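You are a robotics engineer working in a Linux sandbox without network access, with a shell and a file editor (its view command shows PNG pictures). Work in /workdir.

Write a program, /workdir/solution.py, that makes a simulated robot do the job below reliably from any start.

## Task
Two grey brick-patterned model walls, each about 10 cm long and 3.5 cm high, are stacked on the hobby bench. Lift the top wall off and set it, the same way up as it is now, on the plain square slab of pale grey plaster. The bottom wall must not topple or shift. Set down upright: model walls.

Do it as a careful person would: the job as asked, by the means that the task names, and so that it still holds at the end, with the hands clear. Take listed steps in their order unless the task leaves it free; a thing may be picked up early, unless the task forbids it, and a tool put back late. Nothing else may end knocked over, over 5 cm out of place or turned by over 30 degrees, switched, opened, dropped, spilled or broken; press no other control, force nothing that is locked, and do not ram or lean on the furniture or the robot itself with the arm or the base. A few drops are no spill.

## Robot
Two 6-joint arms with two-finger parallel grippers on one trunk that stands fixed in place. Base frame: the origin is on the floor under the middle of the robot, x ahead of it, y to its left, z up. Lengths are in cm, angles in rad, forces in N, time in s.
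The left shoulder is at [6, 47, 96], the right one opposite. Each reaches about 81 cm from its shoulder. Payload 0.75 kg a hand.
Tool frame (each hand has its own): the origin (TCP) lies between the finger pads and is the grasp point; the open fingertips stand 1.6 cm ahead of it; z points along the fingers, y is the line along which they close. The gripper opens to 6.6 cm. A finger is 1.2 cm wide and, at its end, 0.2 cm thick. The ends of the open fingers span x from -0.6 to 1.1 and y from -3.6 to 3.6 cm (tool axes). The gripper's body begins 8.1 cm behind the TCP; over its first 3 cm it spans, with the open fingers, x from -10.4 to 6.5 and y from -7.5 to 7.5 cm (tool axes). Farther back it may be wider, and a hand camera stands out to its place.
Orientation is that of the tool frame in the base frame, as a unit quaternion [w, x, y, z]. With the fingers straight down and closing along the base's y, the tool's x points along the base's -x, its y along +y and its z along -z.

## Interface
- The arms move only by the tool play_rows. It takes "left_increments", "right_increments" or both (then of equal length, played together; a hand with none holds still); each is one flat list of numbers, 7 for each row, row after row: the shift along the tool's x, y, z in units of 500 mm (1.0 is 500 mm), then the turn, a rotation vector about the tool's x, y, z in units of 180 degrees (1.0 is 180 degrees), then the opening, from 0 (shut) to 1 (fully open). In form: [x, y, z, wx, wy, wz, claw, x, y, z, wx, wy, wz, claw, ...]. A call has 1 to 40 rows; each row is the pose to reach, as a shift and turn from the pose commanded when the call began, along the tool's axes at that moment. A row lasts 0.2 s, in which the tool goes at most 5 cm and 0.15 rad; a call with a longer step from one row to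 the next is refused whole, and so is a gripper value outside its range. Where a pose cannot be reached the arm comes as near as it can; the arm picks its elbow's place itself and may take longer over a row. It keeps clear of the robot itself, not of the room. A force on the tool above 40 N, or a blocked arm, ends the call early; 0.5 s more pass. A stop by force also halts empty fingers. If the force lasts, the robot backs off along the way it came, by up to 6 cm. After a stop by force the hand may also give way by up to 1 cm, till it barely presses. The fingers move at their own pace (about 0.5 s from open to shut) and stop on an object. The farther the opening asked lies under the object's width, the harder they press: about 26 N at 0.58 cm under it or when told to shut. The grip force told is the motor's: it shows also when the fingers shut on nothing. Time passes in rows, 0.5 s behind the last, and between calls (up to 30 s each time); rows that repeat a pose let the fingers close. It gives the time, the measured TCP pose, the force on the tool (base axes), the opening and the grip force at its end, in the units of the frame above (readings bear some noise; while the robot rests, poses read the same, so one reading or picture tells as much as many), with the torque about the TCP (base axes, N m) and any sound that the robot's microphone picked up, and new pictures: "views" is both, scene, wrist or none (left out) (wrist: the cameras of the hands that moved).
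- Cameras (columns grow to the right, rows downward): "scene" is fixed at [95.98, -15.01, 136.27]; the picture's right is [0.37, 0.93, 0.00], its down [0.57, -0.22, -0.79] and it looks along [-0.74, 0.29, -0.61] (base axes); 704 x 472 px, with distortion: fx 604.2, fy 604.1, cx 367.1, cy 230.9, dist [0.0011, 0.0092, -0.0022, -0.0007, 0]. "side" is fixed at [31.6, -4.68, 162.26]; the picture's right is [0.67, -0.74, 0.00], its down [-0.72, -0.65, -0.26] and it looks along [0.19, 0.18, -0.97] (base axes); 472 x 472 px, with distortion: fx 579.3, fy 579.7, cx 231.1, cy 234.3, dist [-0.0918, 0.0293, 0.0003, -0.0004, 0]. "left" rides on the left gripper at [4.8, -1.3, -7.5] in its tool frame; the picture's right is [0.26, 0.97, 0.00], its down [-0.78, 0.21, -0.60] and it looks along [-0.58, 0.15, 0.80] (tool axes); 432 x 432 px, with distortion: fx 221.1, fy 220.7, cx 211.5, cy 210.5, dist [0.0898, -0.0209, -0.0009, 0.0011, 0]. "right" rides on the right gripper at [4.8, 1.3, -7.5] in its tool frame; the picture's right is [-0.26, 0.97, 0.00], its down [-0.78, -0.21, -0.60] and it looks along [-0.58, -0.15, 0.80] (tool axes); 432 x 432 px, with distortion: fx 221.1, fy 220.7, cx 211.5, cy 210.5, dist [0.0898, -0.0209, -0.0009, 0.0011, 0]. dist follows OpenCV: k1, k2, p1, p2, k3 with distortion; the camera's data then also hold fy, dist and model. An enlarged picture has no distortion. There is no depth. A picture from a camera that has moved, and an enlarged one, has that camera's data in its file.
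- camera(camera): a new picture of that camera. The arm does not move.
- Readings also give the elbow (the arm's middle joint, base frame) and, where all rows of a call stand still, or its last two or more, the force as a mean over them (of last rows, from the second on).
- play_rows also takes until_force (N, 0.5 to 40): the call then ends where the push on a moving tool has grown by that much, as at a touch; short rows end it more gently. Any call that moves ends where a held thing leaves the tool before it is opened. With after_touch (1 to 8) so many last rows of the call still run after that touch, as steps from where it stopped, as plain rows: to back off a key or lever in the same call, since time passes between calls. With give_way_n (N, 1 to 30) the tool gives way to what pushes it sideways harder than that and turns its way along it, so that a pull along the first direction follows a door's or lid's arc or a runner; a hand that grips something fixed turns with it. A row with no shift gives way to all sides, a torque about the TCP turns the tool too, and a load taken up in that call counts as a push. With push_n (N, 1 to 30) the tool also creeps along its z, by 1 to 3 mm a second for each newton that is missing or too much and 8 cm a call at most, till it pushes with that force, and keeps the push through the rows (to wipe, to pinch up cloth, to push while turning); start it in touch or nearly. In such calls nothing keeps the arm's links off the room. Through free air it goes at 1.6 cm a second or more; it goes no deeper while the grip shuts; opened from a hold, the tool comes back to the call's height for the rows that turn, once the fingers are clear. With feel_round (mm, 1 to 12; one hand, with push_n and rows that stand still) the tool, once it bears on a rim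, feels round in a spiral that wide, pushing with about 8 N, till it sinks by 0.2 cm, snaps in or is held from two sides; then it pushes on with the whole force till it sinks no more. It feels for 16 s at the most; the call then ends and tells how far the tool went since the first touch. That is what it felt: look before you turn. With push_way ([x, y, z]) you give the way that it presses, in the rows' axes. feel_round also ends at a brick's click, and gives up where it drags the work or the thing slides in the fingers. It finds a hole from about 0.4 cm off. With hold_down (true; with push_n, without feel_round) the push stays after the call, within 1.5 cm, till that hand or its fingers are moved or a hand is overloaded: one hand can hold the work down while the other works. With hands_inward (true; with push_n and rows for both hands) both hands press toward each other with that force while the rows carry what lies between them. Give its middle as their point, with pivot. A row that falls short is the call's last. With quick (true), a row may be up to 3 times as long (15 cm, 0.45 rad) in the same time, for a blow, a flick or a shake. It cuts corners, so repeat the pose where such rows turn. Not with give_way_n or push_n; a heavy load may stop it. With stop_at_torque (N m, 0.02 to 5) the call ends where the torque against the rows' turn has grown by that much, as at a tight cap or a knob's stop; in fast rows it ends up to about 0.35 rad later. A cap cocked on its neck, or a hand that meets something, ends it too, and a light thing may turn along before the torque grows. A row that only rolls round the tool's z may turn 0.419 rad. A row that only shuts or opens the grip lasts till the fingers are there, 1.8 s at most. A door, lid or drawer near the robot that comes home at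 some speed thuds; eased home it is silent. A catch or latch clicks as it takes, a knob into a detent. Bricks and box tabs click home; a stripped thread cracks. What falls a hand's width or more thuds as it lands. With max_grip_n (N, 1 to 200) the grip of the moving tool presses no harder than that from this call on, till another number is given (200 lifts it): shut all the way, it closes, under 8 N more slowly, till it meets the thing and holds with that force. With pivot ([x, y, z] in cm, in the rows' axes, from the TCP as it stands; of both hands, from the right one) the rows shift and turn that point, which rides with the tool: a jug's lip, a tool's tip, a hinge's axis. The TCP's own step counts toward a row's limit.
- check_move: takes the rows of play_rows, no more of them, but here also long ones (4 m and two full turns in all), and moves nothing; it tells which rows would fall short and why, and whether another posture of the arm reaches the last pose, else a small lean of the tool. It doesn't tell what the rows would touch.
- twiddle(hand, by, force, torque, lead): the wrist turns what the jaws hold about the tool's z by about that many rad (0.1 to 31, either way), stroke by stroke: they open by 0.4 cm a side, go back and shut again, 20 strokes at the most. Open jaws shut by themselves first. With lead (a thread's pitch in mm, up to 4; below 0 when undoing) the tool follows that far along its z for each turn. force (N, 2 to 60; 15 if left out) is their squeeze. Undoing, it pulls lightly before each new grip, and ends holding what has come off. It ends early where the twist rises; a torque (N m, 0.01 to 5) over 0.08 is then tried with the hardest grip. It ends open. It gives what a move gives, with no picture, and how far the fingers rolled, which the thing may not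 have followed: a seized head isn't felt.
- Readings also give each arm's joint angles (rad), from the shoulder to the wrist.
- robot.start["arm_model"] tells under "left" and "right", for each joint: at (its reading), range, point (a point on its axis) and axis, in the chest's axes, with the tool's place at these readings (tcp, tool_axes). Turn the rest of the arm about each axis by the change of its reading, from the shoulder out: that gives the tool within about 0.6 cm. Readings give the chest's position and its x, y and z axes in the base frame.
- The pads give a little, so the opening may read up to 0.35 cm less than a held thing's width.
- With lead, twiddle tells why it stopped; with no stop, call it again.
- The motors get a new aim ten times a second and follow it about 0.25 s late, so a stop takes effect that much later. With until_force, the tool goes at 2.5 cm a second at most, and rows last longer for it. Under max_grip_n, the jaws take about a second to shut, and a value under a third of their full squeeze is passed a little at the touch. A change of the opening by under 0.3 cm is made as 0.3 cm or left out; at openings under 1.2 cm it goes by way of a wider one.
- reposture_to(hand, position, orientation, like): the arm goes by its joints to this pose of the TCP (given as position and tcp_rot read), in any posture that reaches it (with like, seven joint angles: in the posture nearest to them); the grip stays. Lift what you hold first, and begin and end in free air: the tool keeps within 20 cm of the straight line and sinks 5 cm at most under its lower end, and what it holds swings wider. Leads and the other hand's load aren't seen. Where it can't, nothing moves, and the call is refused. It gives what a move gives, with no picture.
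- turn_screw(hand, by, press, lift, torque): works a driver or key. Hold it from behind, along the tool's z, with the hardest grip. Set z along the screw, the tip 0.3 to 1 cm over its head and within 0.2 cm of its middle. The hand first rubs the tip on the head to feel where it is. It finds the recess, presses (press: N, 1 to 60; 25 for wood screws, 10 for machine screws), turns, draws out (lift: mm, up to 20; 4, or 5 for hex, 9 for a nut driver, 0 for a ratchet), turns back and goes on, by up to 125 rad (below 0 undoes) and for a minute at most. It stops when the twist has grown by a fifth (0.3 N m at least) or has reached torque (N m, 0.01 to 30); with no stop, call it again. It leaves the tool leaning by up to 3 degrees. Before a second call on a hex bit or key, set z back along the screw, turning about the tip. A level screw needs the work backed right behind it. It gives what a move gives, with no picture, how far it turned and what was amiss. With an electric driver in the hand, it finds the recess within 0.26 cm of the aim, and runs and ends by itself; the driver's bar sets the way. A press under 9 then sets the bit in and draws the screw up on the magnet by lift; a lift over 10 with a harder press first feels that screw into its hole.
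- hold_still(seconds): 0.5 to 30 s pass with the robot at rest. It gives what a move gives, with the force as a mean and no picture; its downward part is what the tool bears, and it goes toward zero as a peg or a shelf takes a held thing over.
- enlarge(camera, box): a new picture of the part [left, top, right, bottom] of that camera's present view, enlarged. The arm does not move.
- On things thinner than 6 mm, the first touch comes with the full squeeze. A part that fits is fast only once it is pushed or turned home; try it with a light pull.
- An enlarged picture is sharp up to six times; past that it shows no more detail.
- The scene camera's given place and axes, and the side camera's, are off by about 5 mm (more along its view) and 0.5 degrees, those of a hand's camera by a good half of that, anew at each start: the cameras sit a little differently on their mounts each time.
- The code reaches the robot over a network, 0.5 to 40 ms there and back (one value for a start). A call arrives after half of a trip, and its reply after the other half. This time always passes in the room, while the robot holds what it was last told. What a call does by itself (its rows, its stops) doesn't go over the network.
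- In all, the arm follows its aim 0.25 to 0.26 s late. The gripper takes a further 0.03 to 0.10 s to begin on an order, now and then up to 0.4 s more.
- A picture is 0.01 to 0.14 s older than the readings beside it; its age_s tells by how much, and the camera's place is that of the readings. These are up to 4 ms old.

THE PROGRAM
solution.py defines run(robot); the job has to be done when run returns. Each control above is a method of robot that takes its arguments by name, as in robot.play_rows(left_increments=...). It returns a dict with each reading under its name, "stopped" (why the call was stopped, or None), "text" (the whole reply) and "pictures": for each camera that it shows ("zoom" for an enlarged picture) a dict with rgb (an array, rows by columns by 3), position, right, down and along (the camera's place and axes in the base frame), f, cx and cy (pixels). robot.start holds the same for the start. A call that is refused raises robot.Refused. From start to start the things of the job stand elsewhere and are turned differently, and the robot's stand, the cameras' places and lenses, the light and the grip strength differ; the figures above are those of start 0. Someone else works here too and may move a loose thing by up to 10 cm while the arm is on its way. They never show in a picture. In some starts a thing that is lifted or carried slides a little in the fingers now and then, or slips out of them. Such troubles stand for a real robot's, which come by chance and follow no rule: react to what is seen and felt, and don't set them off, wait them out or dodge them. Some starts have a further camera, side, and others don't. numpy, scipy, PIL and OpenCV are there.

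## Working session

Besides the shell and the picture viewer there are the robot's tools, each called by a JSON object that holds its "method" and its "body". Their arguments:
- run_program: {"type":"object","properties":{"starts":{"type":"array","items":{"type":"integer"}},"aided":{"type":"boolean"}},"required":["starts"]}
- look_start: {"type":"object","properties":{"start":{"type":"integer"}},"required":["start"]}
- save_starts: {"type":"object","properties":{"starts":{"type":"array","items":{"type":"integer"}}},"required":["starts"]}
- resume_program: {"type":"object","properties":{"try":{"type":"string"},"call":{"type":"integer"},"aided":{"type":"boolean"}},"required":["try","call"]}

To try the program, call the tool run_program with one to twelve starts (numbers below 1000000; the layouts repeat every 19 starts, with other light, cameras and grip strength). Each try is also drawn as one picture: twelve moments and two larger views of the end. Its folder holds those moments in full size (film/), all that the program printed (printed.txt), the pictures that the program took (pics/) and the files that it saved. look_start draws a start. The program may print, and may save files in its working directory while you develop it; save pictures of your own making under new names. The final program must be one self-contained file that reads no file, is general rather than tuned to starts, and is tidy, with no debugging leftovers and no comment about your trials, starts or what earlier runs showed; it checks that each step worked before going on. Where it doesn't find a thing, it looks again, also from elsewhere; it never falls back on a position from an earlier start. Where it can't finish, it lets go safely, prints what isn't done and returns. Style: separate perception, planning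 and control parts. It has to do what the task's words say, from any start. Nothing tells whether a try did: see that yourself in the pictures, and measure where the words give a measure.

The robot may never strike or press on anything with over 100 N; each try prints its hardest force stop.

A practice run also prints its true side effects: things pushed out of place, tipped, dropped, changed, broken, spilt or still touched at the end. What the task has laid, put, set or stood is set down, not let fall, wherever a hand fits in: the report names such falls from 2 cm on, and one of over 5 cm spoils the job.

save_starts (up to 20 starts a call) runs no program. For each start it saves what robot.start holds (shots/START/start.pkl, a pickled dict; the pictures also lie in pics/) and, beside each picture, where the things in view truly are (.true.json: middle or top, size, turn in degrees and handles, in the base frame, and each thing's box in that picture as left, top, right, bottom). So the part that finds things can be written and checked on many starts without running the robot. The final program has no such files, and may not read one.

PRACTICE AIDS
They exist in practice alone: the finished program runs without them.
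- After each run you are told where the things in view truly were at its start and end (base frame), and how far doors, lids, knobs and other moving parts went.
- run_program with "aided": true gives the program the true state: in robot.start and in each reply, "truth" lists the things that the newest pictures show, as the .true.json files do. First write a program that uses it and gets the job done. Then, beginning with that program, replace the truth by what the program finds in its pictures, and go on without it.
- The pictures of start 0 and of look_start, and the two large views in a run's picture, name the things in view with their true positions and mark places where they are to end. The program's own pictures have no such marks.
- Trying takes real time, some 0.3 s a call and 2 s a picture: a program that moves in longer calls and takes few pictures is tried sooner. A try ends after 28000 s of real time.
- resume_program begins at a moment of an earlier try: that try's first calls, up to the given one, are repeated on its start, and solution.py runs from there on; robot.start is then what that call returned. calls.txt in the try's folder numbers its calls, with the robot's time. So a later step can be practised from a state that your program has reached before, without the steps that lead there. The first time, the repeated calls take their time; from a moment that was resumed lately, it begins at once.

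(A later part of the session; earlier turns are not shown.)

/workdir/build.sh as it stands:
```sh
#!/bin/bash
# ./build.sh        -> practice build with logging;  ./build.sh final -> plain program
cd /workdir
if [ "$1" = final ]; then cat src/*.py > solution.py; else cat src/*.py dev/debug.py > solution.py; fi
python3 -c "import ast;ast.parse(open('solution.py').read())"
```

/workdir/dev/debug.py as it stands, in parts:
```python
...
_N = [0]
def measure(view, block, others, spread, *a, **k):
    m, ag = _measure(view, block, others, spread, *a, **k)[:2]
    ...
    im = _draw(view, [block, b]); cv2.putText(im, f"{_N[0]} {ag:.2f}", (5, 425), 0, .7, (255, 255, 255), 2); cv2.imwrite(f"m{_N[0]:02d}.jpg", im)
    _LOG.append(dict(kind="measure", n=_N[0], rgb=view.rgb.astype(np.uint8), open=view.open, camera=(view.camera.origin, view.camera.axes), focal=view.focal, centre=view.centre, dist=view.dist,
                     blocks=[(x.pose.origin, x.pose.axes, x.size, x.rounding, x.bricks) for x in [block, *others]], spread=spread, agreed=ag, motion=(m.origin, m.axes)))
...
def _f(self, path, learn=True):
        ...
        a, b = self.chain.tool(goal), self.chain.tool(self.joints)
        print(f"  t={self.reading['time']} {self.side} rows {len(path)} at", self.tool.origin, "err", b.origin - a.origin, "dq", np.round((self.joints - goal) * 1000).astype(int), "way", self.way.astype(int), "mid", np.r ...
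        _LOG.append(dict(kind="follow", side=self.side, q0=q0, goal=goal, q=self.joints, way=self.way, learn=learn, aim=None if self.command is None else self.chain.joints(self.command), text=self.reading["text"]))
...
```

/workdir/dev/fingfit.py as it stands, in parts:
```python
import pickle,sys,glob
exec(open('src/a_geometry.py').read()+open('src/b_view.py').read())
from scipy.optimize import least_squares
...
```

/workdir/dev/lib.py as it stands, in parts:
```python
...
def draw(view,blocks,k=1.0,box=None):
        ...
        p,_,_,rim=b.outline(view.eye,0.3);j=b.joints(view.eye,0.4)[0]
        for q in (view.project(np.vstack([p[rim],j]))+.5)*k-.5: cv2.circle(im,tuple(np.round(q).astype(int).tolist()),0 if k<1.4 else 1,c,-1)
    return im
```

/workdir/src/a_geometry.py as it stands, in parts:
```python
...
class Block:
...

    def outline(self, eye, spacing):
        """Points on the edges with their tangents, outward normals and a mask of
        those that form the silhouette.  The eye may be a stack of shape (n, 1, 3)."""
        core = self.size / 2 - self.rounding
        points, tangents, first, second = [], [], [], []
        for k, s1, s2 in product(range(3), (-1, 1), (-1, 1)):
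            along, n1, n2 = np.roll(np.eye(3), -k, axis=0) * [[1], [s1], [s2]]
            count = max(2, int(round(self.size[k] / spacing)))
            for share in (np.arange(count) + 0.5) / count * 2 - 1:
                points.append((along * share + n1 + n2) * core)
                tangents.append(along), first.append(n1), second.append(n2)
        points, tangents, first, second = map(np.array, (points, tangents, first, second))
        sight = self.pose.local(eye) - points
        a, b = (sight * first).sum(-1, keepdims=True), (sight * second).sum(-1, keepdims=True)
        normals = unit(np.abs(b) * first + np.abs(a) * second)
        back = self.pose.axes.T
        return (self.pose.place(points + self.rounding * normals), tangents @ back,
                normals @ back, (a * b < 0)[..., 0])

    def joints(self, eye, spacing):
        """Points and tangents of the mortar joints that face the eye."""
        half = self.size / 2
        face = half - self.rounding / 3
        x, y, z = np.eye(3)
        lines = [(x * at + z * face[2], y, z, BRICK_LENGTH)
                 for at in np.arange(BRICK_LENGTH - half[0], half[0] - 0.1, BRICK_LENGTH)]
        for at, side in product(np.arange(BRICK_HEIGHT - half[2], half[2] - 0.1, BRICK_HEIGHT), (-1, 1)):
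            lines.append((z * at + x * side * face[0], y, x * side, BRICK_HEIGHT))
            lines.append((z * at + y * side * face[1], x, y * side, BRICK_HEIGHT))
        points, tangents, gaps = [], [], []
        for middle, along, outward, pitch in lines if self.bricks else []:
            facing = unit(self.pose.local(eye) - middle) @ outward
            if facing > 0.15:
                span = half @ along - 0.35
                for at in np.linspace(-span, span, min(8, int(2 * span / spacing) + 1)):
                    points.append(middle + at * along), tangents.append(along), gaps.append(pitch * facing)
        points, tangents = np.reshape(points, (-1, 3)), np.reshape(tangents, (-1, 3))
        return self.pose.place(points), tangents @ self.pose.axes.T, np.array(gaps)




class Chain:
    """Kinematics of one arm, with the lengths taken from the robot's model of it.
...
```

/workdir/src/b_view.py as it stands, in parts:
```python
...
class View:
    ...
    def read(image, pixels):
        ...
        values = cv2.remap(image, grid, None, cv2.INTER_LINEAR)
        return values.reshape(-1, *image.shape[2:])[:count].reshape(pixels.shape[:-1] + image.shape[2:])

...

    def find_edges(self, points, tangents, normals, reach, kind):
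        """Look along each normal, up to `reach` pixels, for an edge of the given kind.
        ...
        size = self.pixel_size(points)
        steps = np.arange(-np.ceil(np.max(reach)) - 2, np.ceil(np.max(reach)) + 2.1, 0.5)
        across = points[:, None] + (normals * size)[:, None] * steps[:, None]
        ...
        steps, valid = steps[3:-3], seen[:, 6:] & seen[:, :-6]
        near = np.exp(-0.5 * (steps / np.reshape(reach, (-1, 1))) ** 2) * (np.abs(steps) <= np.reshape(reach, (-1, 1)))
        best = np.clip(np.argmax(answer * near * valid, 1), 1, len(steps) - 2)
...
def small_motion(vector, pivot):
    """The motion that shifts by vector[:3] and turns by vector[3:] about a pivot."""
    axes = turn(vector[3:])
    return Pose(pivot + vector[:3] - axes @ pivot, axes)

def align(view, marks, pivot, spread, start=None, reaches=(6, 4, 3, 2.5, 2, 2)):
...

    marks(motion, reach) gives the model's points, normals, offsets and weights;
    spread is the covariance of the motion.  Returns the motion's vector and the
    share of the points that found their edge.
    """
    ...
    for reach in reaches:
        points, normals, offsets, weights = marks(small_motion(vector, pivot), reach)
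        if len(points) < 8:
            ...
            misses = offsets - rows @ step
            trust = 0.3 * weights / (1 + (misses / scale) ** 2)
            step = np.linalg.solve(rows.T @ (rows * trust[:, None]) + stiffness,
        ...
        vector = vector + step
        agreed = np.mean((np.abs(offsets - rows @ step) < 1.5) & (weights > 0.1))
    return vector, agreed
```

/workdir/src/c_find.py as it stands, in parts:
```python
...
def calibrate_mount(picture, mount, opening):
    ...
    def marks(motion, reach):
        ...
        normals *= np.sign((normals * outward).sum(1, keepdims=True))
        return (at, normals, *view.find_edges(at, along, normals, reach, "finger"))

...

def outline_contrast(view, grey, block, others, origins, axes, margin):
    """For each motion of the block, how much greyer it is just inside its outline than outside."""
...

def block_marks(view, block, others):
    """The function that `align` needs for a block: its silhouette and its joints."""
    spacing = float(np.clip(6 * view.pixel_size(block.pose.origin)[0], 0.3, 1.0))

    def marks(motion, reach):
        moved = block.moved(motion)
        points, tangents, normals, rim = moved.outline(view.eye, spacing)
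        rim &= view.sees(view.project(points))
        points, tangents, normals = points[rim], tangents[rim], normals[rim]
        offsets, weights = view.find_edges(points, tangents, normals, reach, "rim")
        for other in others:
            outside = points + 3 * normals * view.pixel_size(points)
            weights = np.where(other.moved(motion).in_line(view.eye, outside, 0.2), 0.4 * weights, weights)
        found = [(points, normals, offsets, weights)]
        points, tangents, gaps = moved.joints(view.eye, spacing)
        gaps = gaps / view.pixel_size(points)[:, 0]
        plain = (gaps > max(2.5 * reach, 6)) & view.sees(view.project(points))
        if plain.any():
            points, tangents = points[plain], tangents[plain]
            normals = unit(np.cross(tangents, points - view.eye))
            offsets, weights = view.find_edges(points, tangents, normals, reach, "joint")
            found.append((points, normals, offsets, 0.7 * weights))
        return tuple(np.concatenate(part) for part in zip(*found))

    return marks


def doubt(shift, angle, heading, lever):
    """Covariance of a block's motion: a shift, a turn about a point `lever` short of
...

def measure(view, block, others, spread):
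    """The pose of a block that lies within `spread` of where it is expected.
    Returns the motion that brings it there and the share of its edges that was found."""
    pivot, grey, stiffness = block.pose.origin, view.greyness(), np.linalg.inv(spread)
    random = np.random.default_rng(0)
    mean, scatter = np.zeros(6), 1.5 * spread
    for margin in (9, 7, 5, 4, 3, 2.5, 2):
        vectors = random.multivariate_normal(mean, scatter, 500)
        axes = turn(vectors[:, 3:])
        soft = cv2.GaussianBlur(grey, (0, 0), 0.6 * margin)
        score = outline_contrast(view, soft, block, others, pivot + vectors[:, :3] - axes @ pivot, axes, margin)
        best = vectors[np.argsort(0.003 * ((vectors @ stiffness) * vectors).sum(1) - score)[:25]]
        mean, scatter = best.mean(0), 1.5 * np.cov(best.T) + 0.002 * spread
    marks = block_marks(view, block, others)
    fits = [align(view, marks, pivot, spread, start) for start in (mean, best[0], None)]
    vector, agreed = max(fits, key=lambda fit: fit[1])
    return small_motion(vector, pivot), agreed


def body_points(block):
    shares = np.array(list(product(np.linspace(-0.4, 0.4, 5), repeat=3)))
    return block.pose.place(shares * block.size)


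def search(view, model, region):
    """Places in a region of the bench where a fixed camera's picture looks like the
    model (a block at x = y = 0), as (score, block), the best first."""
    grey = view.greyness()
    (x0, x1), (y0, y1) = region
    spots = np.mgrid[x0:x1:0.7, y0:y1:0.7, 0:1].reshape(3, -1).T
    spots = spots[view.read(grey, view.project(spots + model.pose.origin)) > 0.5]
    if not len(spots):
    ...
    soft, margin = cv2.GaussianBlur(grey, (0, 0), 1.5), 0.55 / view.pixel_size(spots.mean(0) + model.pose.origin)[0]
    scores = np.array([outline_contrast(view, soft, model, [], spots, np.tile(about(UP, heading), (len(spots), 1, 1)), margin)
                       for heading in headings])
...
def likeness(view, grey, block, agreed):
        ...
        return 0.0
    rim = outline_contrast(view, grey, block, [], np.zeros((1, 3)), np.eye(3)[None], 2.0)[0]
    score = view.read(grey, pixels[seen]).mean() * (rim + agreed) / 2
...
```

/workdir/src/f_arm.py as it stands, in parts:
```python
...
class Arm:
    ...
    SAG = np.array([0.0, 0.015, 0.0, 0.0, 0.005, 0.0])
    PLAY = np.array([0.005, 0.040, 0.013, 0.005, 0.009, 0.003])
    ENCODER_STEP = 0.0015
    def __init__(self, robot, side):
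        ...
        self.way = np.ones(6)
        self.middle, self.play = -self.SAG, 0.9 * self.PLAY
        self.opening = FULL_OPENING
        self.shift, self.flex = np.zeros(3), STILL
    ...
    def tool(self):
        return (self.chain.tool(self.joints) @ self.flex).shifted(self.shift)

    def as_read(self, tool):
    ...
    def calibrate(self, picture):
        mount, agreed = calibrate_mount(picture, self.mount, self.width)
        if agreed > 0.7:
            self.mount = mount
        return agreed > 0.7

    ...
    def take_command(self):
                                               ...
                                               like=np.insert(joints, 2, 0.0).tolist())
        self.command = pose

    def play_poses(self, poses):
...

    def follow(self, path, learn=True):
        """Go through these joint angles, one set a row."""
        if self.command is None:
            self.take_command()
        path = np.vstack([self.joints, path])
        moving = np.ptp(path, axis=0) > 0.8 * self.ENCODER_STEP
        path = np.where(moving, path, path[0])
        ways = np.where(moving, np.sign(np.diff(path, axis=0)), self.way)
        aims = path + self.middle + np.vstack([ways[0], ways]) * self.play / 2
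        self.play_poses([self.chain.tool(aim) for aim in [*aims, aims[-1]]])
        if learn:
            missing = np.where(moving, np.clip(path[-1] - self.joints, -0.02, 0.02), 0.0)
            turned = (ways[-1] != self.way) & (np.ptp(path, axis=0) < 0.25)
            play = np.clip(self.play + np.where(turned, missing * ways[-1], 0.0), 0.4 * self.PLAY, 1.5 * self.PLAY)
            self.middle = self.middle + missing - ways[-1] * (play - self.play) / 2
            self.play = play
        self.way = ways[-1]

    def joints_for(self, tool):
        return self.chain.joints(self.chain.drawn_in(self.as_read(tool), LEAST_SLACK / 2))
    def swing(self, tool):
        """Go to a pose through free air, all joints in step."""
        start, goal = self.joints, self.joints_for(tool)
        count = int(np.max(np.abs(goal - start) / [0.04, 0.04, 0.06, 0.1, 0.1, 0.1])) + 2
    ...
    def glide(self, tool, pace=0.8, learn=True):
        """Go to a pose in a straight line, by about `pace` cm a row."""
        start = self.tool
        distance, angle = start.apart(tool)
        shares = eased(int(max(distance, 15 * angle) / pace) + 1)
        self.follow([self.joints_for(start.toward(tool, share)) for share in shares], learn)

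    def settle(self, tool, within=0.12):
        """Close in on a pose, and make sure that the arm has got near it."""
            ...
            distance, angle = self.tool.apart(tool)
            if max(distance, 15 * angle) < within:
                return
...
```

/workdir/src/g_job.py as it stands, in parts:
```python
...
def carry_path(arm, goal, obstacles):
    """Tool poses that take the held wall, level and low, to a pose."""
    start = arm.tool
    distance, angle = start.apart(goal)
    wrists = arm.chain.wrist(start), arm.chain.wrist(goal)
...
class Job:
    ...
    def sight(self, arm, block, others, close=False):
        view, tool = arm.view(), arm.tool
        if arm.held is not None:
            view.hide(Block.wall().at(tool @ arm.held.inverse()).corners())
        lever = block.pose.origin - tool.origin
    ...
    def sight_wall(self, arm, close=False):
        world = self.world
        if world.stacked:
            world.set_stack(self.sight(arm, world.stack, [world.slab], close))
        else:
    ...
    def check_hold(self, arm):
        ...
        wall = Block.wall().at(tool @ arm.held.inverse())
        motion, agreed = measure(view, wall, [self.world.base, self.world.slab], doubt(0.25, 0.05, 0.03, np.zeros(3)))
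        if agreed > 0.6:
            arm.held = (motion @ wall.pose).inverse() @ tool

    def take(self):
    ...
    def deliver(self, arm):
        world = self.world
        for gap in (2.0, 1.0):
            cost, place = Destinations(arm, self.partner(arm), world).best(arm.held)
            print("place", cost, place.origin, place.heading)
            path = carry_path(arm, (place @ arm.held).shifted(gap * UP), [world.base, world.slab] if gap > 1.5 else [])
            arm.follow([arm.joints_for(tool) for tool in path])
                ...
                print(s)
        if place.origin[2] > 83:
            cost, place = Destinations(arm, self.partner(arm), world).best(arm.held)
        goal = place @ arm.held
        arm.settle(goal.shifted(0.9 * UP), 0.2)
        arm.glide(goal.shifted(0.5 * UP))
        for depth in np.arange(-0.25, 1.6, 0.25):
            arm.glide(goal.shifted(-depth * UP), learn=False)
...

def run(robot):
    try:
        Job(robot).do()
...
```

```bash
cd /workdir && python3 - <<'EOF'
s=open('src/b_view.py').read()
s=s.replace('''    def find_edges(self''','''    def grooves(self):
        """1 on thin dark lines, such as mortar joints, and 0 elsewhere."""
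        around = cv2.morphologyEx(self.bright, cv2.MORPH_CLOSE, np.ones((11, 11), np.uint8))
        return np.clip(((around - self.bright) / (around + 15) - 0.04) / 0.1, 0, 1)

    def find_edges(self''')
open('src/b_view.py','w').write(s)
s=open('src/c_find.py').read()
a=s.index('def outline_contrast'); b=s.index('def block_marks')
s=s[:a]+'''def outline_contrast(view, grey, block, others, motions, margin, bright=None):
    """For each motion of the block, how much greyer it is just inside its outline than outside.
    Given the picture's brightness, a step in that counts too."""
    eyes = np.einsum("nji,nj->ni", motions.axes, view.eye - motions.origin)[:, None]
    points, _, normals, rim = block.outline(eyes, 1.4 if bright is None else 0.9)
    step = normals * margin * np.linalg.norm(points - eyes, axis=-1, keepdims=True) / view.focal[0]
    inner, outer = (view.project(motions.place(points + side * step)) for side in (-1, 1))
    valid = rim & view.sees(inner) & view.sees(outer)
    within = view.read(grey, inner)
    contrast = within - view.read(grey, outer)
    for other in others:
        contrast = np.where(other.in_line(eyes, points + step), 0.5 * within, contrast)
    if bright is not None:
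        a, b = view.read(bright, inner), view.read(bright, outer)
        contrast = contrast + 0.4 * within * np.minimum(np.abs(a - b) / (a + b + 30) / 0.12, 1)
    return (np.where(valid, contrast, 0.3) * rim).sum(1) / np.maximum(rim.sum(1), 1)


'''+s[b:]
a=s.index('def measure('); b=s.index('def body_points')
s=s[:a]+'''def measure(view, block, others, spread):
    """The pose of a block that lies within `spread` of where it is expected.
    Returns the motion that brings it there and the share of its edges that was found."""
    pivot, stiffness = block.pose.origin, np.linalg.inv(spread)
    images = view.greyness(), view.bright, view.grooves()
    joints = block.joints(view.eye, 0.9)[0]
    random = np.random.default_rng(0)
    mean, scatter = np.zeros(6), 1.5 * spread
    for margin in (9, 7, 5, 4, 3, 2.5, 2):
        vectors = random.multivariate_normal(mean, scatter, 600)
        motions = small_motion(vectors, pivot)
        grey, bright, grooves = (cv2.GaussianBlur(image, (0, 0), 0.6 * margin) for image in images)
        score = outline_contrast(view, grey, block, others, motions, margin, bright)
        if len(joints):
            score += 0.5 * np.minimum(view.read(grooves, view.project(motions.place(joints))) * margin / 2, 1).mean(1)
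        best = vectors[np.argsort(0.003 * ((vectors @ stiffness) * vectors).sum(1) - score)[:30]]
        mean, scatter = best.mean(0), 1.5 * np.cov(best.T) + 0.002 * spread
    marks = block_marks(view, block, others)
    fits = [align(view, marks, pivot, spread, start) for start in (mean, best[0], None)]
    vector, agreed = max(fits, key=lambda fit: fit[1])
    return small_motion(vector, pivot), agreed


def slide_doubt(wall, contact):
    """Covariance of a held wall's motion: it may slide between the pads and pivot on them."""
    axes, lever = wall.pose.axes, wall.pose.origin - contact
    effect = np.block([[axes, np.cross(axes.T, lever).T], [np.zeros((3, 3)), axes]])
    return effect @ np.diag([0.7, 0.06, 0.7, 0.02, 0.12, 0.03]) ** 2 @ effect.T


'''+s[b:]
s=s.replace("outline_contrast(view, soft, model, [], spots, np.tile(about(UP, heading), (len(spots), 1, 1)), margin)","outline_contrast(view, soft, model, [], Pose.level(spots, np.full(len(spots), heading)), margin)")
s=s.replace("np.zeros((1, 3)), np.eye(3)[None], 2.0)","STILL[None], 2.0)")
open('src/c_find.py','w').write(s)
s=open('src/b_view.py').read()
s=s.replace('''    """The motion that shifts by vector[:3] and turns by vector[3:] about a pivot."""
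    axes = turn(vector[3:])
    return Pose(pivot + vector[:3] - axes @ pivot, axes)''','''    """The motion that shifts by a vector's first three numbers and turns about a pivot by its last three."""
    axes = turn(vector[..., 3:])
    return Pose(pivot + vector[..., :3] - axes @ pivot, axes)''')
open('src/b_view.py','w').write(s)

s=open('src/f_arm.py').read()
s=s.replace("PLAY = np.array([0.005, 0.040, 0.013, 0.005, 0.009, 0.003])","PLAY = np.array([0.004, 0.041, 0.0115, 0.004, 0.0075, 0.002])")
s=s.replace("        self.middle, self.play = -self.SAG, 0.9 * self.PLAY\n","        self.middle, self.goal = -self.SAG, self.joints\n")
s=s.replace("        self.command = pose\n","        self.command, self.goal = pose, self.joints\n")
a=s.index('    def follow('); b=s.index('    def joints_for')
s=s[:a]+'''    def follow(self, path, learn=True):
        """Go through these joint angles, one set a row."""
        if self.command is None:
            self.take_command()
        path = np.vstack([self.goal, path])
        ways = np.sign(np.diff(path, axis=0))
        moving = (np.ptp(path, axis=0) > self.ENCODER_STEP) | (ways == self.way).all(0)
        path, ways = np.where(moving, path, path[0]), np.where(moving, ways, self.way)
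        aims = path + self.middle + np.vstack([ways[0], ways]) * self.PLAY / 2
        self.play_poses([self.chain.tool(aim) for aim in [*aims, aims[-1]]])
        self.goal, self.way = path[-1], ways[-1]
        if learn:
            missing = 0.75 * np.clip(self.goal - self.joints, -0.025, 0.025)
            self.middle, self.goal = self.middle + missing, self.goal - missing

'''+s[b:]
s=s.replace("start, goal = self.joints, self.joints_for(tool)","start, goal = self.goal, self.joints_for(tool)")
s=s.replace('''        start = self.tool
        distance, angle = start.apart(tool)
        shares''','''        start = self.as_true(self.goal)
        distance, angle = start.apart(tool)
        shares''')
s=s.replace('''        return (self.chain.tool(self.joints) @ self.flex).shifted(self.shift)
''','''        return self.as_true(self.joints)

    def as_true(self, joints):
        return (self.chain.tool(joints) @ self.flex).shifted(self.shift)
''')
s=s.replace("def settle(self, tool, within=0.12)","def settle(self, tool, within=0.15)").replace("if max(distance, 15 * angle) < within","if max(distance, 8 * angle) < within")
open('src/f_arm.py','w').write(s)
s=open('src/g_job.py').read()
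s=s.replace("motion, agreed = measure(view, wall, [self.world.base, self.world.slab], doubt(0.25, 0.05, 0.03, np.zeros(3)))","motion, agreed = measure(view, wall, [self.world.base, self.world.slab], slide_doubt(wall, tool.place(PAD_AHEAD * UP)))")
s=s.replace("if agreed > 0.6:","if agreed > 0.5:")
s=s.replace("            if agreed > 0.7:\n                break\n        else:","            if agreed > 0.6:\n                break\n        else:")
s=s.replace("    start = arm.tool\n    distance, angle = start.apart(goal)","    start = arm.as_true(arm.goal)\n    distance, angle = start.apart(goal)")
open('src/g_job.py','w').write(s)
s=open('dev/debug.py').read()
s=s.replace(''' "play", np.round(self.play * 1000).astype(int),''','')
open('dev/debug.py','w').write(s)
EOF
cat >> dev/lib.py <<'EOF'
def load_measure(o):
    cam=Pose(*o['camera']);v=View(dict(rgb=o['rgb'],right=cam.axes[:,0],down=cam.axes[:,1],along=cam.axes[:,2],position=cam.origin,f=o['focal'][0],fy=o['focal'][1],cx=o['centre'][0],cy=o['centre'][1],dist=o['dist']))
    v.rgb=o['rgb'].astype(np.float32);v.bright=v.rgb.mean(2);v.chroma=v.rgb[...,0]-v.rgb[...,2];v.open=o['open'].copy()
    B=[Block(Pose(a,b),c,d,e) for a,b,c,d,e in o['blocks']]
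    return v,B[0],B[1:],o['spread']
def sheet(ims,n=4,k=1.0):
    ims=list(ims)
    while len(ims)%n: ims.append(ims[0]*0)
    im=np.vstack([np.hstack(ims[j:j+n]) for j in range(0,len(ims),n)]);cv2.imwrite('/workdir/v.png',cv2.resize(im,None,fx=k,fy=k,interpolation=cv2.INTER_AREA))
np.set_printoptions(suppress=True,precision=2,linewidth=170)
EOF
cat > dev/t1.py <<'EOF'
exec(open('/workdir/dev/lib.py').read())
ims=[]
for r in('007_start0','007_start3'):
  for o in pickle.load(open(f'runs/{r}/log.pkl','rb')):
    if o['kind']=='measure':
        v,b,others,sp=load_measure(o)
        inhand=o['n'] in(5,6,7,9)
        if inhand: sp=slide_doubt(b,b.pose.origin)
        t0=time.time();m,ag=measure(v,b,others,sp);rel=b.pose.inverse()@m@b.pose
        print(r,o['n'],'old %.2f new %.2f'%(o['agreed'],ag),rel.origin,np.degrees(turn_of(rel.axes)),'%.2fs'%(time.time()-t0))
        if o['n'] in(7,9,11): ims+=[draw(v,[b.moved(m)]),cv2.cvtColor((v.grooves()*255).astype(np.uint8),8)] if o['n']!=9 else [draw(v,[b.moved(m)]),cv2.cvtColor((v.greyness()*255).astype(np.uint8),8)]
sheet(ims)
EOF
python3 dev/t1.py
```

```text
007_start0 1 old 0.85 new 0.85 [0.71 0.32 0.26] [ 1.01 -0.04 -0.23] 0.22s
007_start0 2 old 0.88 new 0.88 [-0.07  0.21 -0.15] [ 0.78  0.19 -0.28] 0.22s
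007_start0 3 old 0.92 new 0.92 [-0.03  0.09  0.04] [ 0.18  0.16 -0.16] 0.24s
007_start0 4 old 0.88 new 0.90 [-0.06 -0.02  0.06] [-0.   -0.02 -0.06] 0.24s
007_start0 5 old 0.70 new 0.67 [ 0.06 -0.05 -0.1 ] [0.32 0.02 0.5 ] 0.22s
007_start0 6 old 0.74 new 0.76 [-0.11 -0.05  0.05] [-0.67  0.45  0.07] 0.23s
007_start0 7 old 0.36 new 0.55 [-0.65  0.05 -0.29] [ 0.54  8.02 -0.6 ] 0.23s
007_start0 8 old 0.93 new 0.91 [-0.1   0.06 -0.22] [ 0.2  -0.17  1.92] 0.23s
007_start0 9 old 0.43 new 0.57 [ 0.24 -0.    0.69] [0.11 8.67 0.46] 0.23s
007_start0 10 old 0.95 new 0.96 [ 0.01 -0.01 -0.14] [ 0.34 -0.03  0.12] 0.24s
007_start3 1 old 0.87 new 0.87 [0.4  0.07 0.47] [-0.41  0.51 -1.42] 0.22s
007_start3 2 old 0.94 new 0.94 [ 0.07  0.01 -0.16] [ 0.16  0.09 -0.02] 0.26s
007_start3 3 old 0.95 new 0.95 [-0.07 -0.02  0.08] [-0.19  0.06 -0.18] 0.24s
007_start3 4 old 0.93 new 0.92 [ 0.05  0.01 -0.11] [ 0.1 -0.1 -0. ] 0.27s
007_start3 5 old 0.78 new 0.75 [ 0.5  -0.04 -1.02] [-0.29 10.75  0.01] 0.23s
007_start3 6 old 0.78 new 0.78 [ 0.05 -0.   -0.01] [-0.28  0.89 -0.41] 0.24s
007_start3 7 old 0.71 new 0.70 [ 0.16  0.02 -0.16] [-0.01  0.44 -0.61] 0.24s
007_start3 8 old 0.95 new 0.95 [ 0.37  0.59 -0.42] [1.17 0.51 0.45] 0.23s
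007_start3 9 old 0.61 new 0.64 [ 0.18  0.01 -0.06] [-0.01 -0.11 -0.72] 0.24s
007_start3 10 old 0.99 new 0.99 [-0.14 -0.   -0.03] [0.51 0.17 0.07] 0.25s
007_start3 11 old 0.66 new 0.66 [0.09 0.4  0.15] [-0.72 -0.11  2.75] 0.23s
```

View /workdir/v.png

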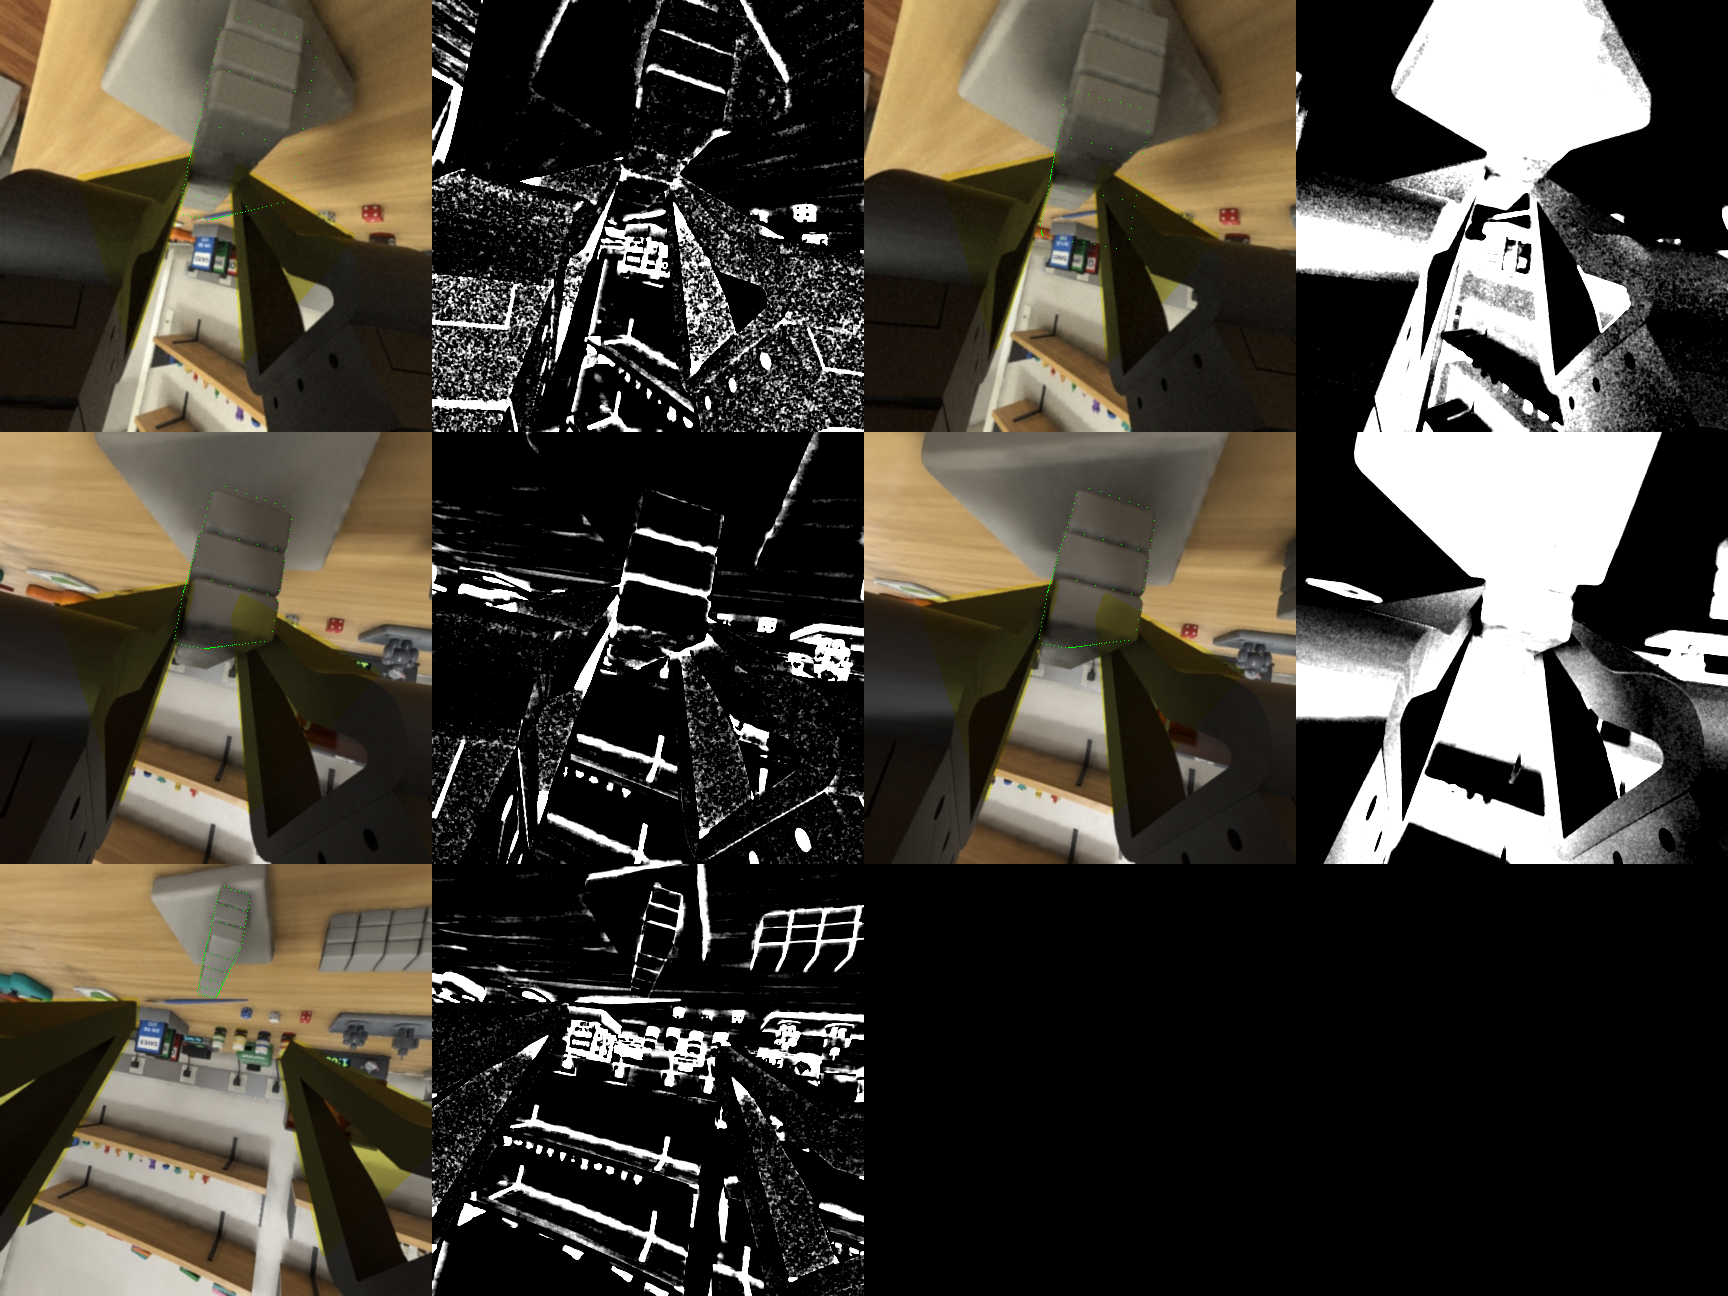

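```bash
cd /workdir && python3 - <<'EOF'
s=open('src/a_geometry.py').read()
a=s.index('    def outline(self'); b=s.index('class Chain')
s=s[:a]+'''    def outline(self, eye, spacing):
        """Points on the edges with their tangents and outward normals, and the angle of view that
        each stands for (0 off the silhouette).  The eye may be an array of shape (n, 1, 3)."""
        core = self.size / 2 - self.rounding
        points, pieces, first, second = [], [], [], []
        for k, s1, s2 in product(range(3), (-1, 1), (-1, 1)):
            along, n1, n2 = np.roll(np.eye(3), -k, axis=0) * [[1], [s1], [s2]]
            count = max(3, int(round(self.size[k] / spacing)))
            for share in (np.arange(count) + 0.5) / count * 2 - 1:
                points.append((along * share + n1 + n2) * core)
                pieces.append(along * self.size / count), first.append(n1), second.append(n2)
        points, pieces, first, second = map(np.array, (points, pieces, first, second))
        sight = self.pose.local(eye) - points
        a, b = (sight * first).sum(-1, keepdims=True), (sight * second).sum(-1, keepdims=True)
        normals = unit(np.abs(b) * first + np.abs(a) * second)
        back = self.pose.axes.T
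        return (self.pose.place(points + self.rounding * normals), unit(pieces) @ back,
                normals @ back, (a * b < 0)[..., 0] * angle_of_view(pieces, sight))

    def joints(self, eye, spacing):
        """Points on the mortar joints that face the eye, with their tangents, the angle of view
        that each stands for and the angle of view to the next joint."""
        half = self.size / 2
        face = half - self.rounding / 3
        x, y, z = np.eye(3)
        lines = [(x * at + z * side * face[2], y, z * side, x * BRICK_LENGTH)
                 for at, side in product(np.arange(BRICK_LENGTH - half[0], half[0] - 0.1, BRICK_LENGTH), (-1, 1))]
        for at, side in product(np.arange(BRICK_HEIGHT - half[2], half[2] - 0.1, BRICK_HEIGHT), (-1, 1)):
            lines.append((z * at + x * side * face[0], y, x * side, z * BRICK_HEIGHT))
            lines.append((z * at + y * side * face[1], x, y * side, z * BRICK_HEIGHT))
        rows, eye = [], self.pose.local(eye)
        for middle, along, outward, pitch in lines if self.bricks else []:
            if unit(eye - middle) @ outward > 0.15:
                span = half @ along - 0.35
                count = min(10, int(2 * span / spacing) + 2)
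                rows += [(middle + at * along, along * 2 * (half @ along) / count, pitch)
                         for at in np.linspace(-span, span, count)]
        points, pieces, pitches = np.reshape(rows, (-1, 3, 3)).transpose(1, 0, 2)
        gaps = np.abs((unit(np.cross(pieces, eye - points)) * pitches).sum(1)) / np.linalg.norm(eye - points, axis=1)
        return self.pose.place(points), unit(pieces) @ self.pose.axes.T, angle_of_view(pieces, eye - points), gaps


def angle_of_view(pieces, sights):
    return np.linalg.norm(np.cross(pieces, sights), axis=-1) / (sights * sights).sum(-1)


'''+s[b:]
open('src/a_geometry.py','w').write(s)

s=open('src/b_view.py').read()
s=s.replace('''    marks(motion, reach) gives the model's points, normals, offsets and weights;
    spread is the covariance of the motion.  Returns the motion's vector and the
    share of the points that found their edge.''','''    marks(motion, reach) gives the model's points, their normals, the offset and clarity
    of the edge found at each, and the length in pixels that each stands for.  Spread is
    the covariance of the motion.  Returns its vector and the share of the edges found.''')
s=s.replace("points, normals, offsets, weights = marks(","points, normals, offsets, clarity, lengths = marks(")
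s=s.replace("trust = 0.3 * weights /","trust = 0.3 * clarity * np.minimum(lengths / 4, 2) /")
s=s.replace("agreed = np.mean((np.abs(offsets - rows @ step) < 1.5) & (weights > 0.1))","agreed = np.average((np.abs(offsets - rows @ step) < 0.75 * reach) & (clarity > 0.1), weights=lengths)")
open('src/b_view.py','w').write(s)

s=open('src/c_find.py').read()
s=s.replace('''reach, "finger"))''','''reach, "finger"), np.full(len(at), 4.0))''')
s=s.replace("valid = rim & view.sees(inner)","valid = view.sees(inner)")
s=s.replace(".sum(1) / np.maximum(rim.sum(1), 1)",".sum(1) / np.maximum(rim.sum(1), 1e-6)")
a=s.index('def block_marks'); b=s.index('def doubt')
s=s[:a]+'''def block_marks(view, block, others):
    """The function that `align` needs for a block: its silhouette and its joints."""
    spacing = float(np.clip(6 * view.pixel_size(block.pose.origin)[0], 0.25, 1.0))

    def marks(motion, reach):
        moved = block.moved(motion)
        points, tangents, normals, angles = moved.outline(view.eye, spacing)
        used = (angles > 0) & view.sees(view.project(points))
        points, tangents, normals, angles = points[used], tangents[used], normals[used], angles[used]
        offsets, clarity = view.find_edges(points, tangents, normals, reach, "rim")
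        for other in others:
            outside = points + 3 * normals * view.pixel_size(points)
            angles = np.where(other.moved(motion).in_line(view.eye, outside, 0.2), 0.4 * angles, angles)
        found = [(points, normals, offsets, clarity, angles * view.focal[0])]
        points, tangents, angles, gaps = moved.joints(view.eye, spacing)
        used = (gaps * view.focal[0] > max(2.5 * reach, 6)) & view.sees(view.project(points))
        points, tangents = points[used], tangents[used]
        normals = unit(np.cross(tangents, points - view.eye))
        offsets, clarity = view.find_edges(points, tangents, normals, reach, "joint")
        found.append((points, normals, offsets, clarity, angles[used] * view.focal[0]))
        return tuple(np.concatenate(part) for part in zip(*found))

    return marks


'''+s[b:]
s=s.replace("    joints = block.joints(view.eye, 0.9)[0]\n","    joints, _, angles, _ = block.joints(view.eye, 0.6)\n")
s=s.replace("score += 0.5 * np.minimum(view.read(grooves, view.project(motions.place(joints))) * margin / 2, 1).mean(1)","found = np.minimum(view.read(grooves, view.project(motions.place(joints))) * margin / 2, 1)\n            score += 0.6 * np.average(found, axis=1, weights=angles)")
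open('src/c_find.py','w').write(s)
s=open('src/b_view.py').read()
s=s.replace("steps = np.arange(-np.ceil(np.max(reach)) - 2, np.ceil(np.max(reach)) + 2.1, 0.5)","steps = np.arange(-np.ceil(reach) - 2, np.ceil(reach) + 2.1, 0.5)")
s=s.replace("np.exp(-0.5 * (steps / np.reshape(reach, (-1, 1))) ** 2) * (np.abs(steps) <= np.reshape(reach, (-1, 1)))","np.exp(-0.5 * (steps / reach) ** 2) * (np.abs(steps) <= reach)")
s=s.replace("values.reshape(-1, *image.shape[2:])[:count]","values.reshape(-1, *image.shape[2:])[:count]")
open('src/b_view.py','w').write(s)
for f in('dev/lib.py','dev/debug.py'):
    s=open(f).read().replace('p[rim]','p[rim>0]').replace("0 if k<1.4 else 1","1");open(f,'w').write(s)
s=open('dev/t1.py').read()
s=s.replace("if inhand: sp=","if inhand: v.open[:]=1;sp=")
s=s[:s.index("        if o['n'] in(7,9,11)")]+"        if inhand: ims.append(draw(v,[b.moved(m)]))\nsheet(ims)\n"
open('dev/t1.py','w').write(s)
EOF
python3 dev/t1.py
```

```text
007_start0 1 old 0.85 new 0.97 [0.66 0.31 0.24] [ 1.09  0.12 -0.22] 0.26s
007_start0 2 old 0.88 new 0.95 [-0.08  0.21 -0.15] [ 0.7   0.26 -0.34] 0.28s
007_start0 3 old 0.92 new 0.92 [-0.03  0.09  0.03] [-0.01  0.03 -0.17] 0.30s
007_start0 4 old 0.88 new 0.88 [-0.06 -0.01  0.05] [-0.17 -0.1  -0.07] 0.29s
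007_start0 5 old 0.70 new 0.77 [ 0.05 -0.05 -0.1 ] [0.54 0.   0.53] 0.28s
007_start0 6 old 0.74 new 0.70 [ 0.02 -0.02 -0.  ] [-0.15 -0.06 -0.34] 0.27s
007_start0 7 old 0.36 new 0.48 [ 1.54 -0.03  1.21] [ 0.48 14.91  0.8 ] 0.27s
007_start0 8 old 0.93 new 0.91 [-0.1   0.06 -0.21] [ 0.21 -0.17  1.92] 0.27s
007_start0 9 old 0.43 new 0.45 [ 1.57 -0.02  2.13] [ 0.35 -0.44  1.62] 0.28s
007_start0 10 old 0.95 new 0.97 [ 0.01 -0.   -0.14] [0.35 0.02 0.06] 0.27s
007_start3 1 old 0.87 new 0.96 [0.38 0.07 0.46] [-0.5   0.62 -1.54] 0.26s
007_start3 2 old 0.94 new 0.94 [ 0.06  0.01 -0.16] [ 0.14  0.17 -0.08] 0.27s
007_start3 3 old 0.95 new 0.94 [-0.07 -0.01  0.08] [-0.24  0.06 -0.28] 0.27s
007_start3 4 old 0.93 new 0.87 [ 0.04  0.01 -0.12] [ 0.07 -0.11 -0.08] 0.28s
007_start3 5 old 0.78 new 0.79 [0.05 0.   0.28] [ 0.18 -0.47  0.15] 0.26s
007_start3 6 old 0.78 new 0.78 [ 0.3   0.02 -0.09] [-0.63 -0.28 -1.64] 0.25s
007_start3 7 old 0.71 new 0.71 [ 0.23  0.03 -0.12] [-0.37 -0.35 -1.14] 0.25s
007_start3 8 old 0.95 new 0.96 [ 0.37  0.59 -0.42] [1.15 0.49 0.46] 0.25s
007_start3 9 old 0.61 new 0.74 [-0.17  0.05  0.72] [ 0.69 -7.56  1.9 ] 0.27s
007_start3 10 old 0.99 new 0.98 [-0.14 -0.   -0.03] [0.5  0.16 0.08] 0.26s
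007_start3 11 old 0.66 new 0.92 [0.11 0.4  0.14] [-0.71 -0.14  2.74] 0.26s
```

View /workdir/v.png

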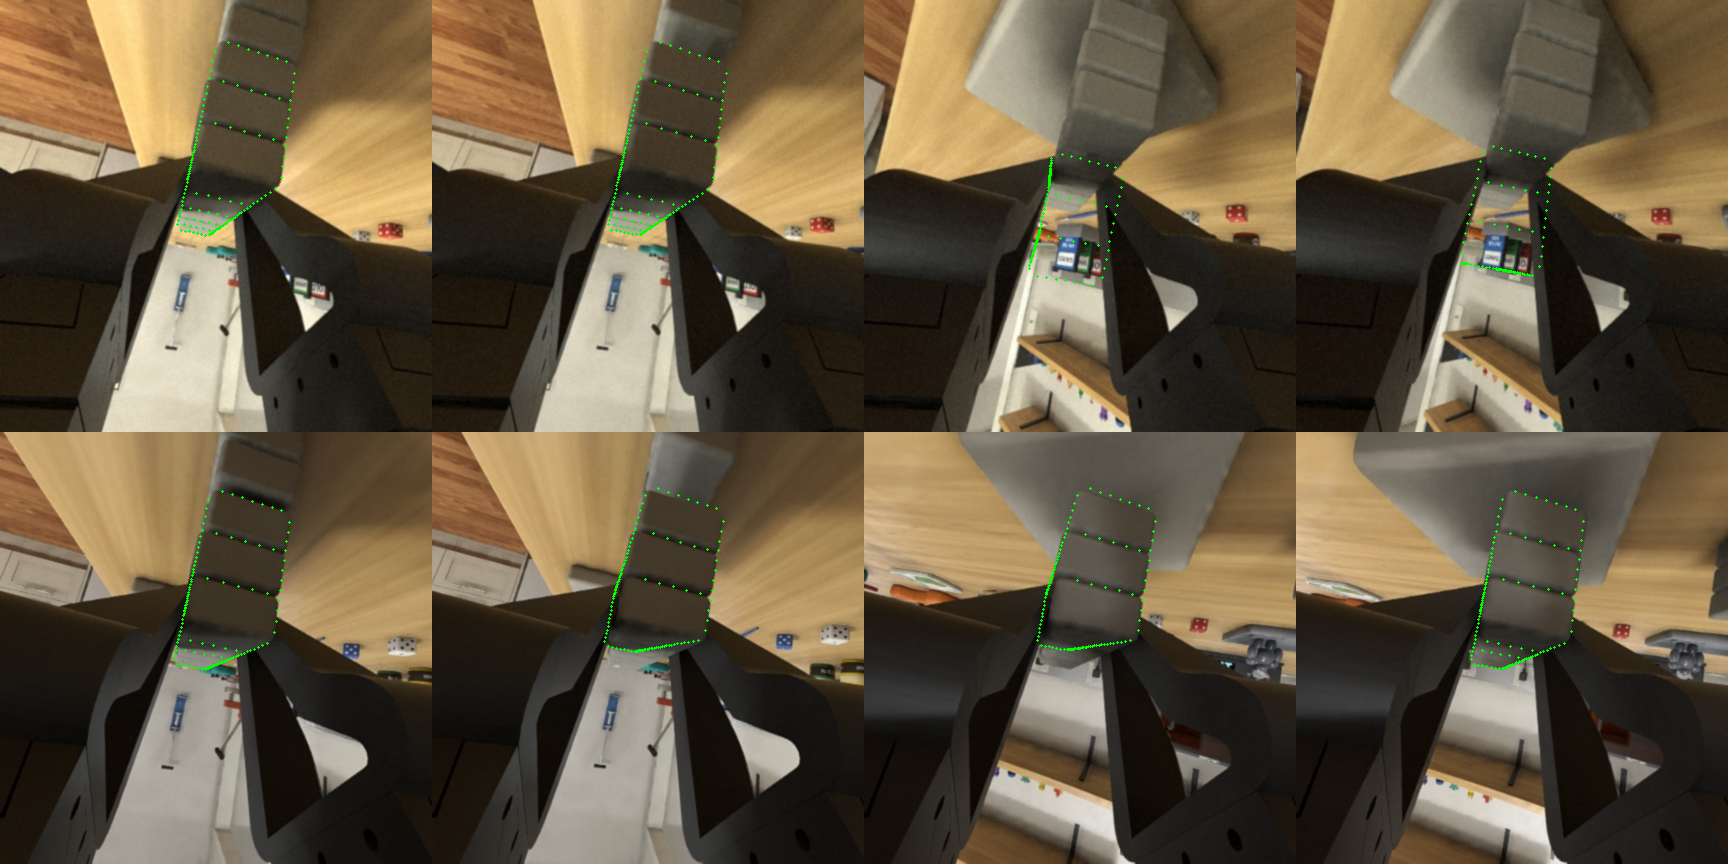

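```bash
cd /workdir && python3 - <<'EOF'
s=open('src/g_job.py').read()
s=s.replace("        if agreed > 0.5:\n","        if agreed > 2:\n")
s=s.replace("        view, tool = arm.view(), arm.tool\n        wall = Block","        view, tool = arm.view(), arm.tool\n        view.open[:] = 1\n        wall = Block")
s=s.replace("for gap in (2.0, 1.0):","for gap in (2.5, 1.9):").replace("if gap > 1.5 else []","if gap > 2.2 else []")
s=s.replace('''        if place.origin[2] > 83:
            cost, place = Destinations(arm, self.partner(arm), world).best(arm.held)
        goal = place @ arm.held
        arm.settle(goal.shifted(0.9 * UP), 0.2)
        arm.glide(goal.shifted(0.5 * UP))
        for depth in np.arange(-0.25, 1.6, 0.25):''','''        if place.origin[2] > 83:
            place = Pose(world.slab.pose.origin * [1, 1, 0] + place.origin[2] * UP, place.axes)
        goal = place @ arm.held
        arm.glide(goal.shifted(1.5 * UP))
        for depth in np.arange(-1.2, 1.6, 0.3):''')
s=s.replace("        world = self.world\n        for gap in","        world = self.world\n        cost, place = Destinations(arm, self.partner(arm), world).best(arm.held)\n        for gap in")
s=s.replace("            cost, place = Destinations(arm, self.partner(arm), world).best(arm.held)\n            print","            print")
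open('src/g_job.py','w').write(s)
s=open('dev/debug.py').read()
s=s.replace('''def run(robot):
    try: _run(robot)''','''_T = [None]
def run(robot):
    cam = robot.camera
    def camera(**k):
        r = cam(**k); t = r.get("truth")
        if t is not None:
            t = t["things"] if isinstance(t, dict) else t
            _T[0] = [x for x in t if "wall" in x["name"] or "plaster" in x["name"]]
            print("   truth", [(x["centre"], x["yaw"], x.get("tilt")) for x in _T[0]])
        return r
    robot.camera = camera
    try: _run(robot)''')
s=s.replace('_LOG.append(dict(kind="measure",','_LOG.append(dict(kind="measure", truth=_T[0],')
open('dev/debug.py','w').write(s)
EOF
./build.sh; python3 dev/test_hand.py | awk '{print $NF}' | tr '\n' ' '
```

```text
1.0 0.99 0.99 0.94 1.00 0.99 1.00 0.95 1.00 0.96 0.97 1.00 1.00 0.99 0.99 1.00 1.00 1.00 1.0 0.95 1.00 0.98 0.99 0.97 0.97 0.95 1.00 1.0 0.99 1.00 0.97 0.97 1.00 0.97 0.97 1.00 1.0 0.93 0.95 0.96 0.97 0.95 1.00 0.95 1.00 1.0 0.96 0.97 1.00 0.98 0.99 1.00 0.95 0.98 1.0 0.97 0.98 0.96 0.94 0.98 0.97 0.93 0.97 1.0 0.97 1.00 0.97 0.99 1.00 0.97 0.94 1.00 0.32834959030151367 
```

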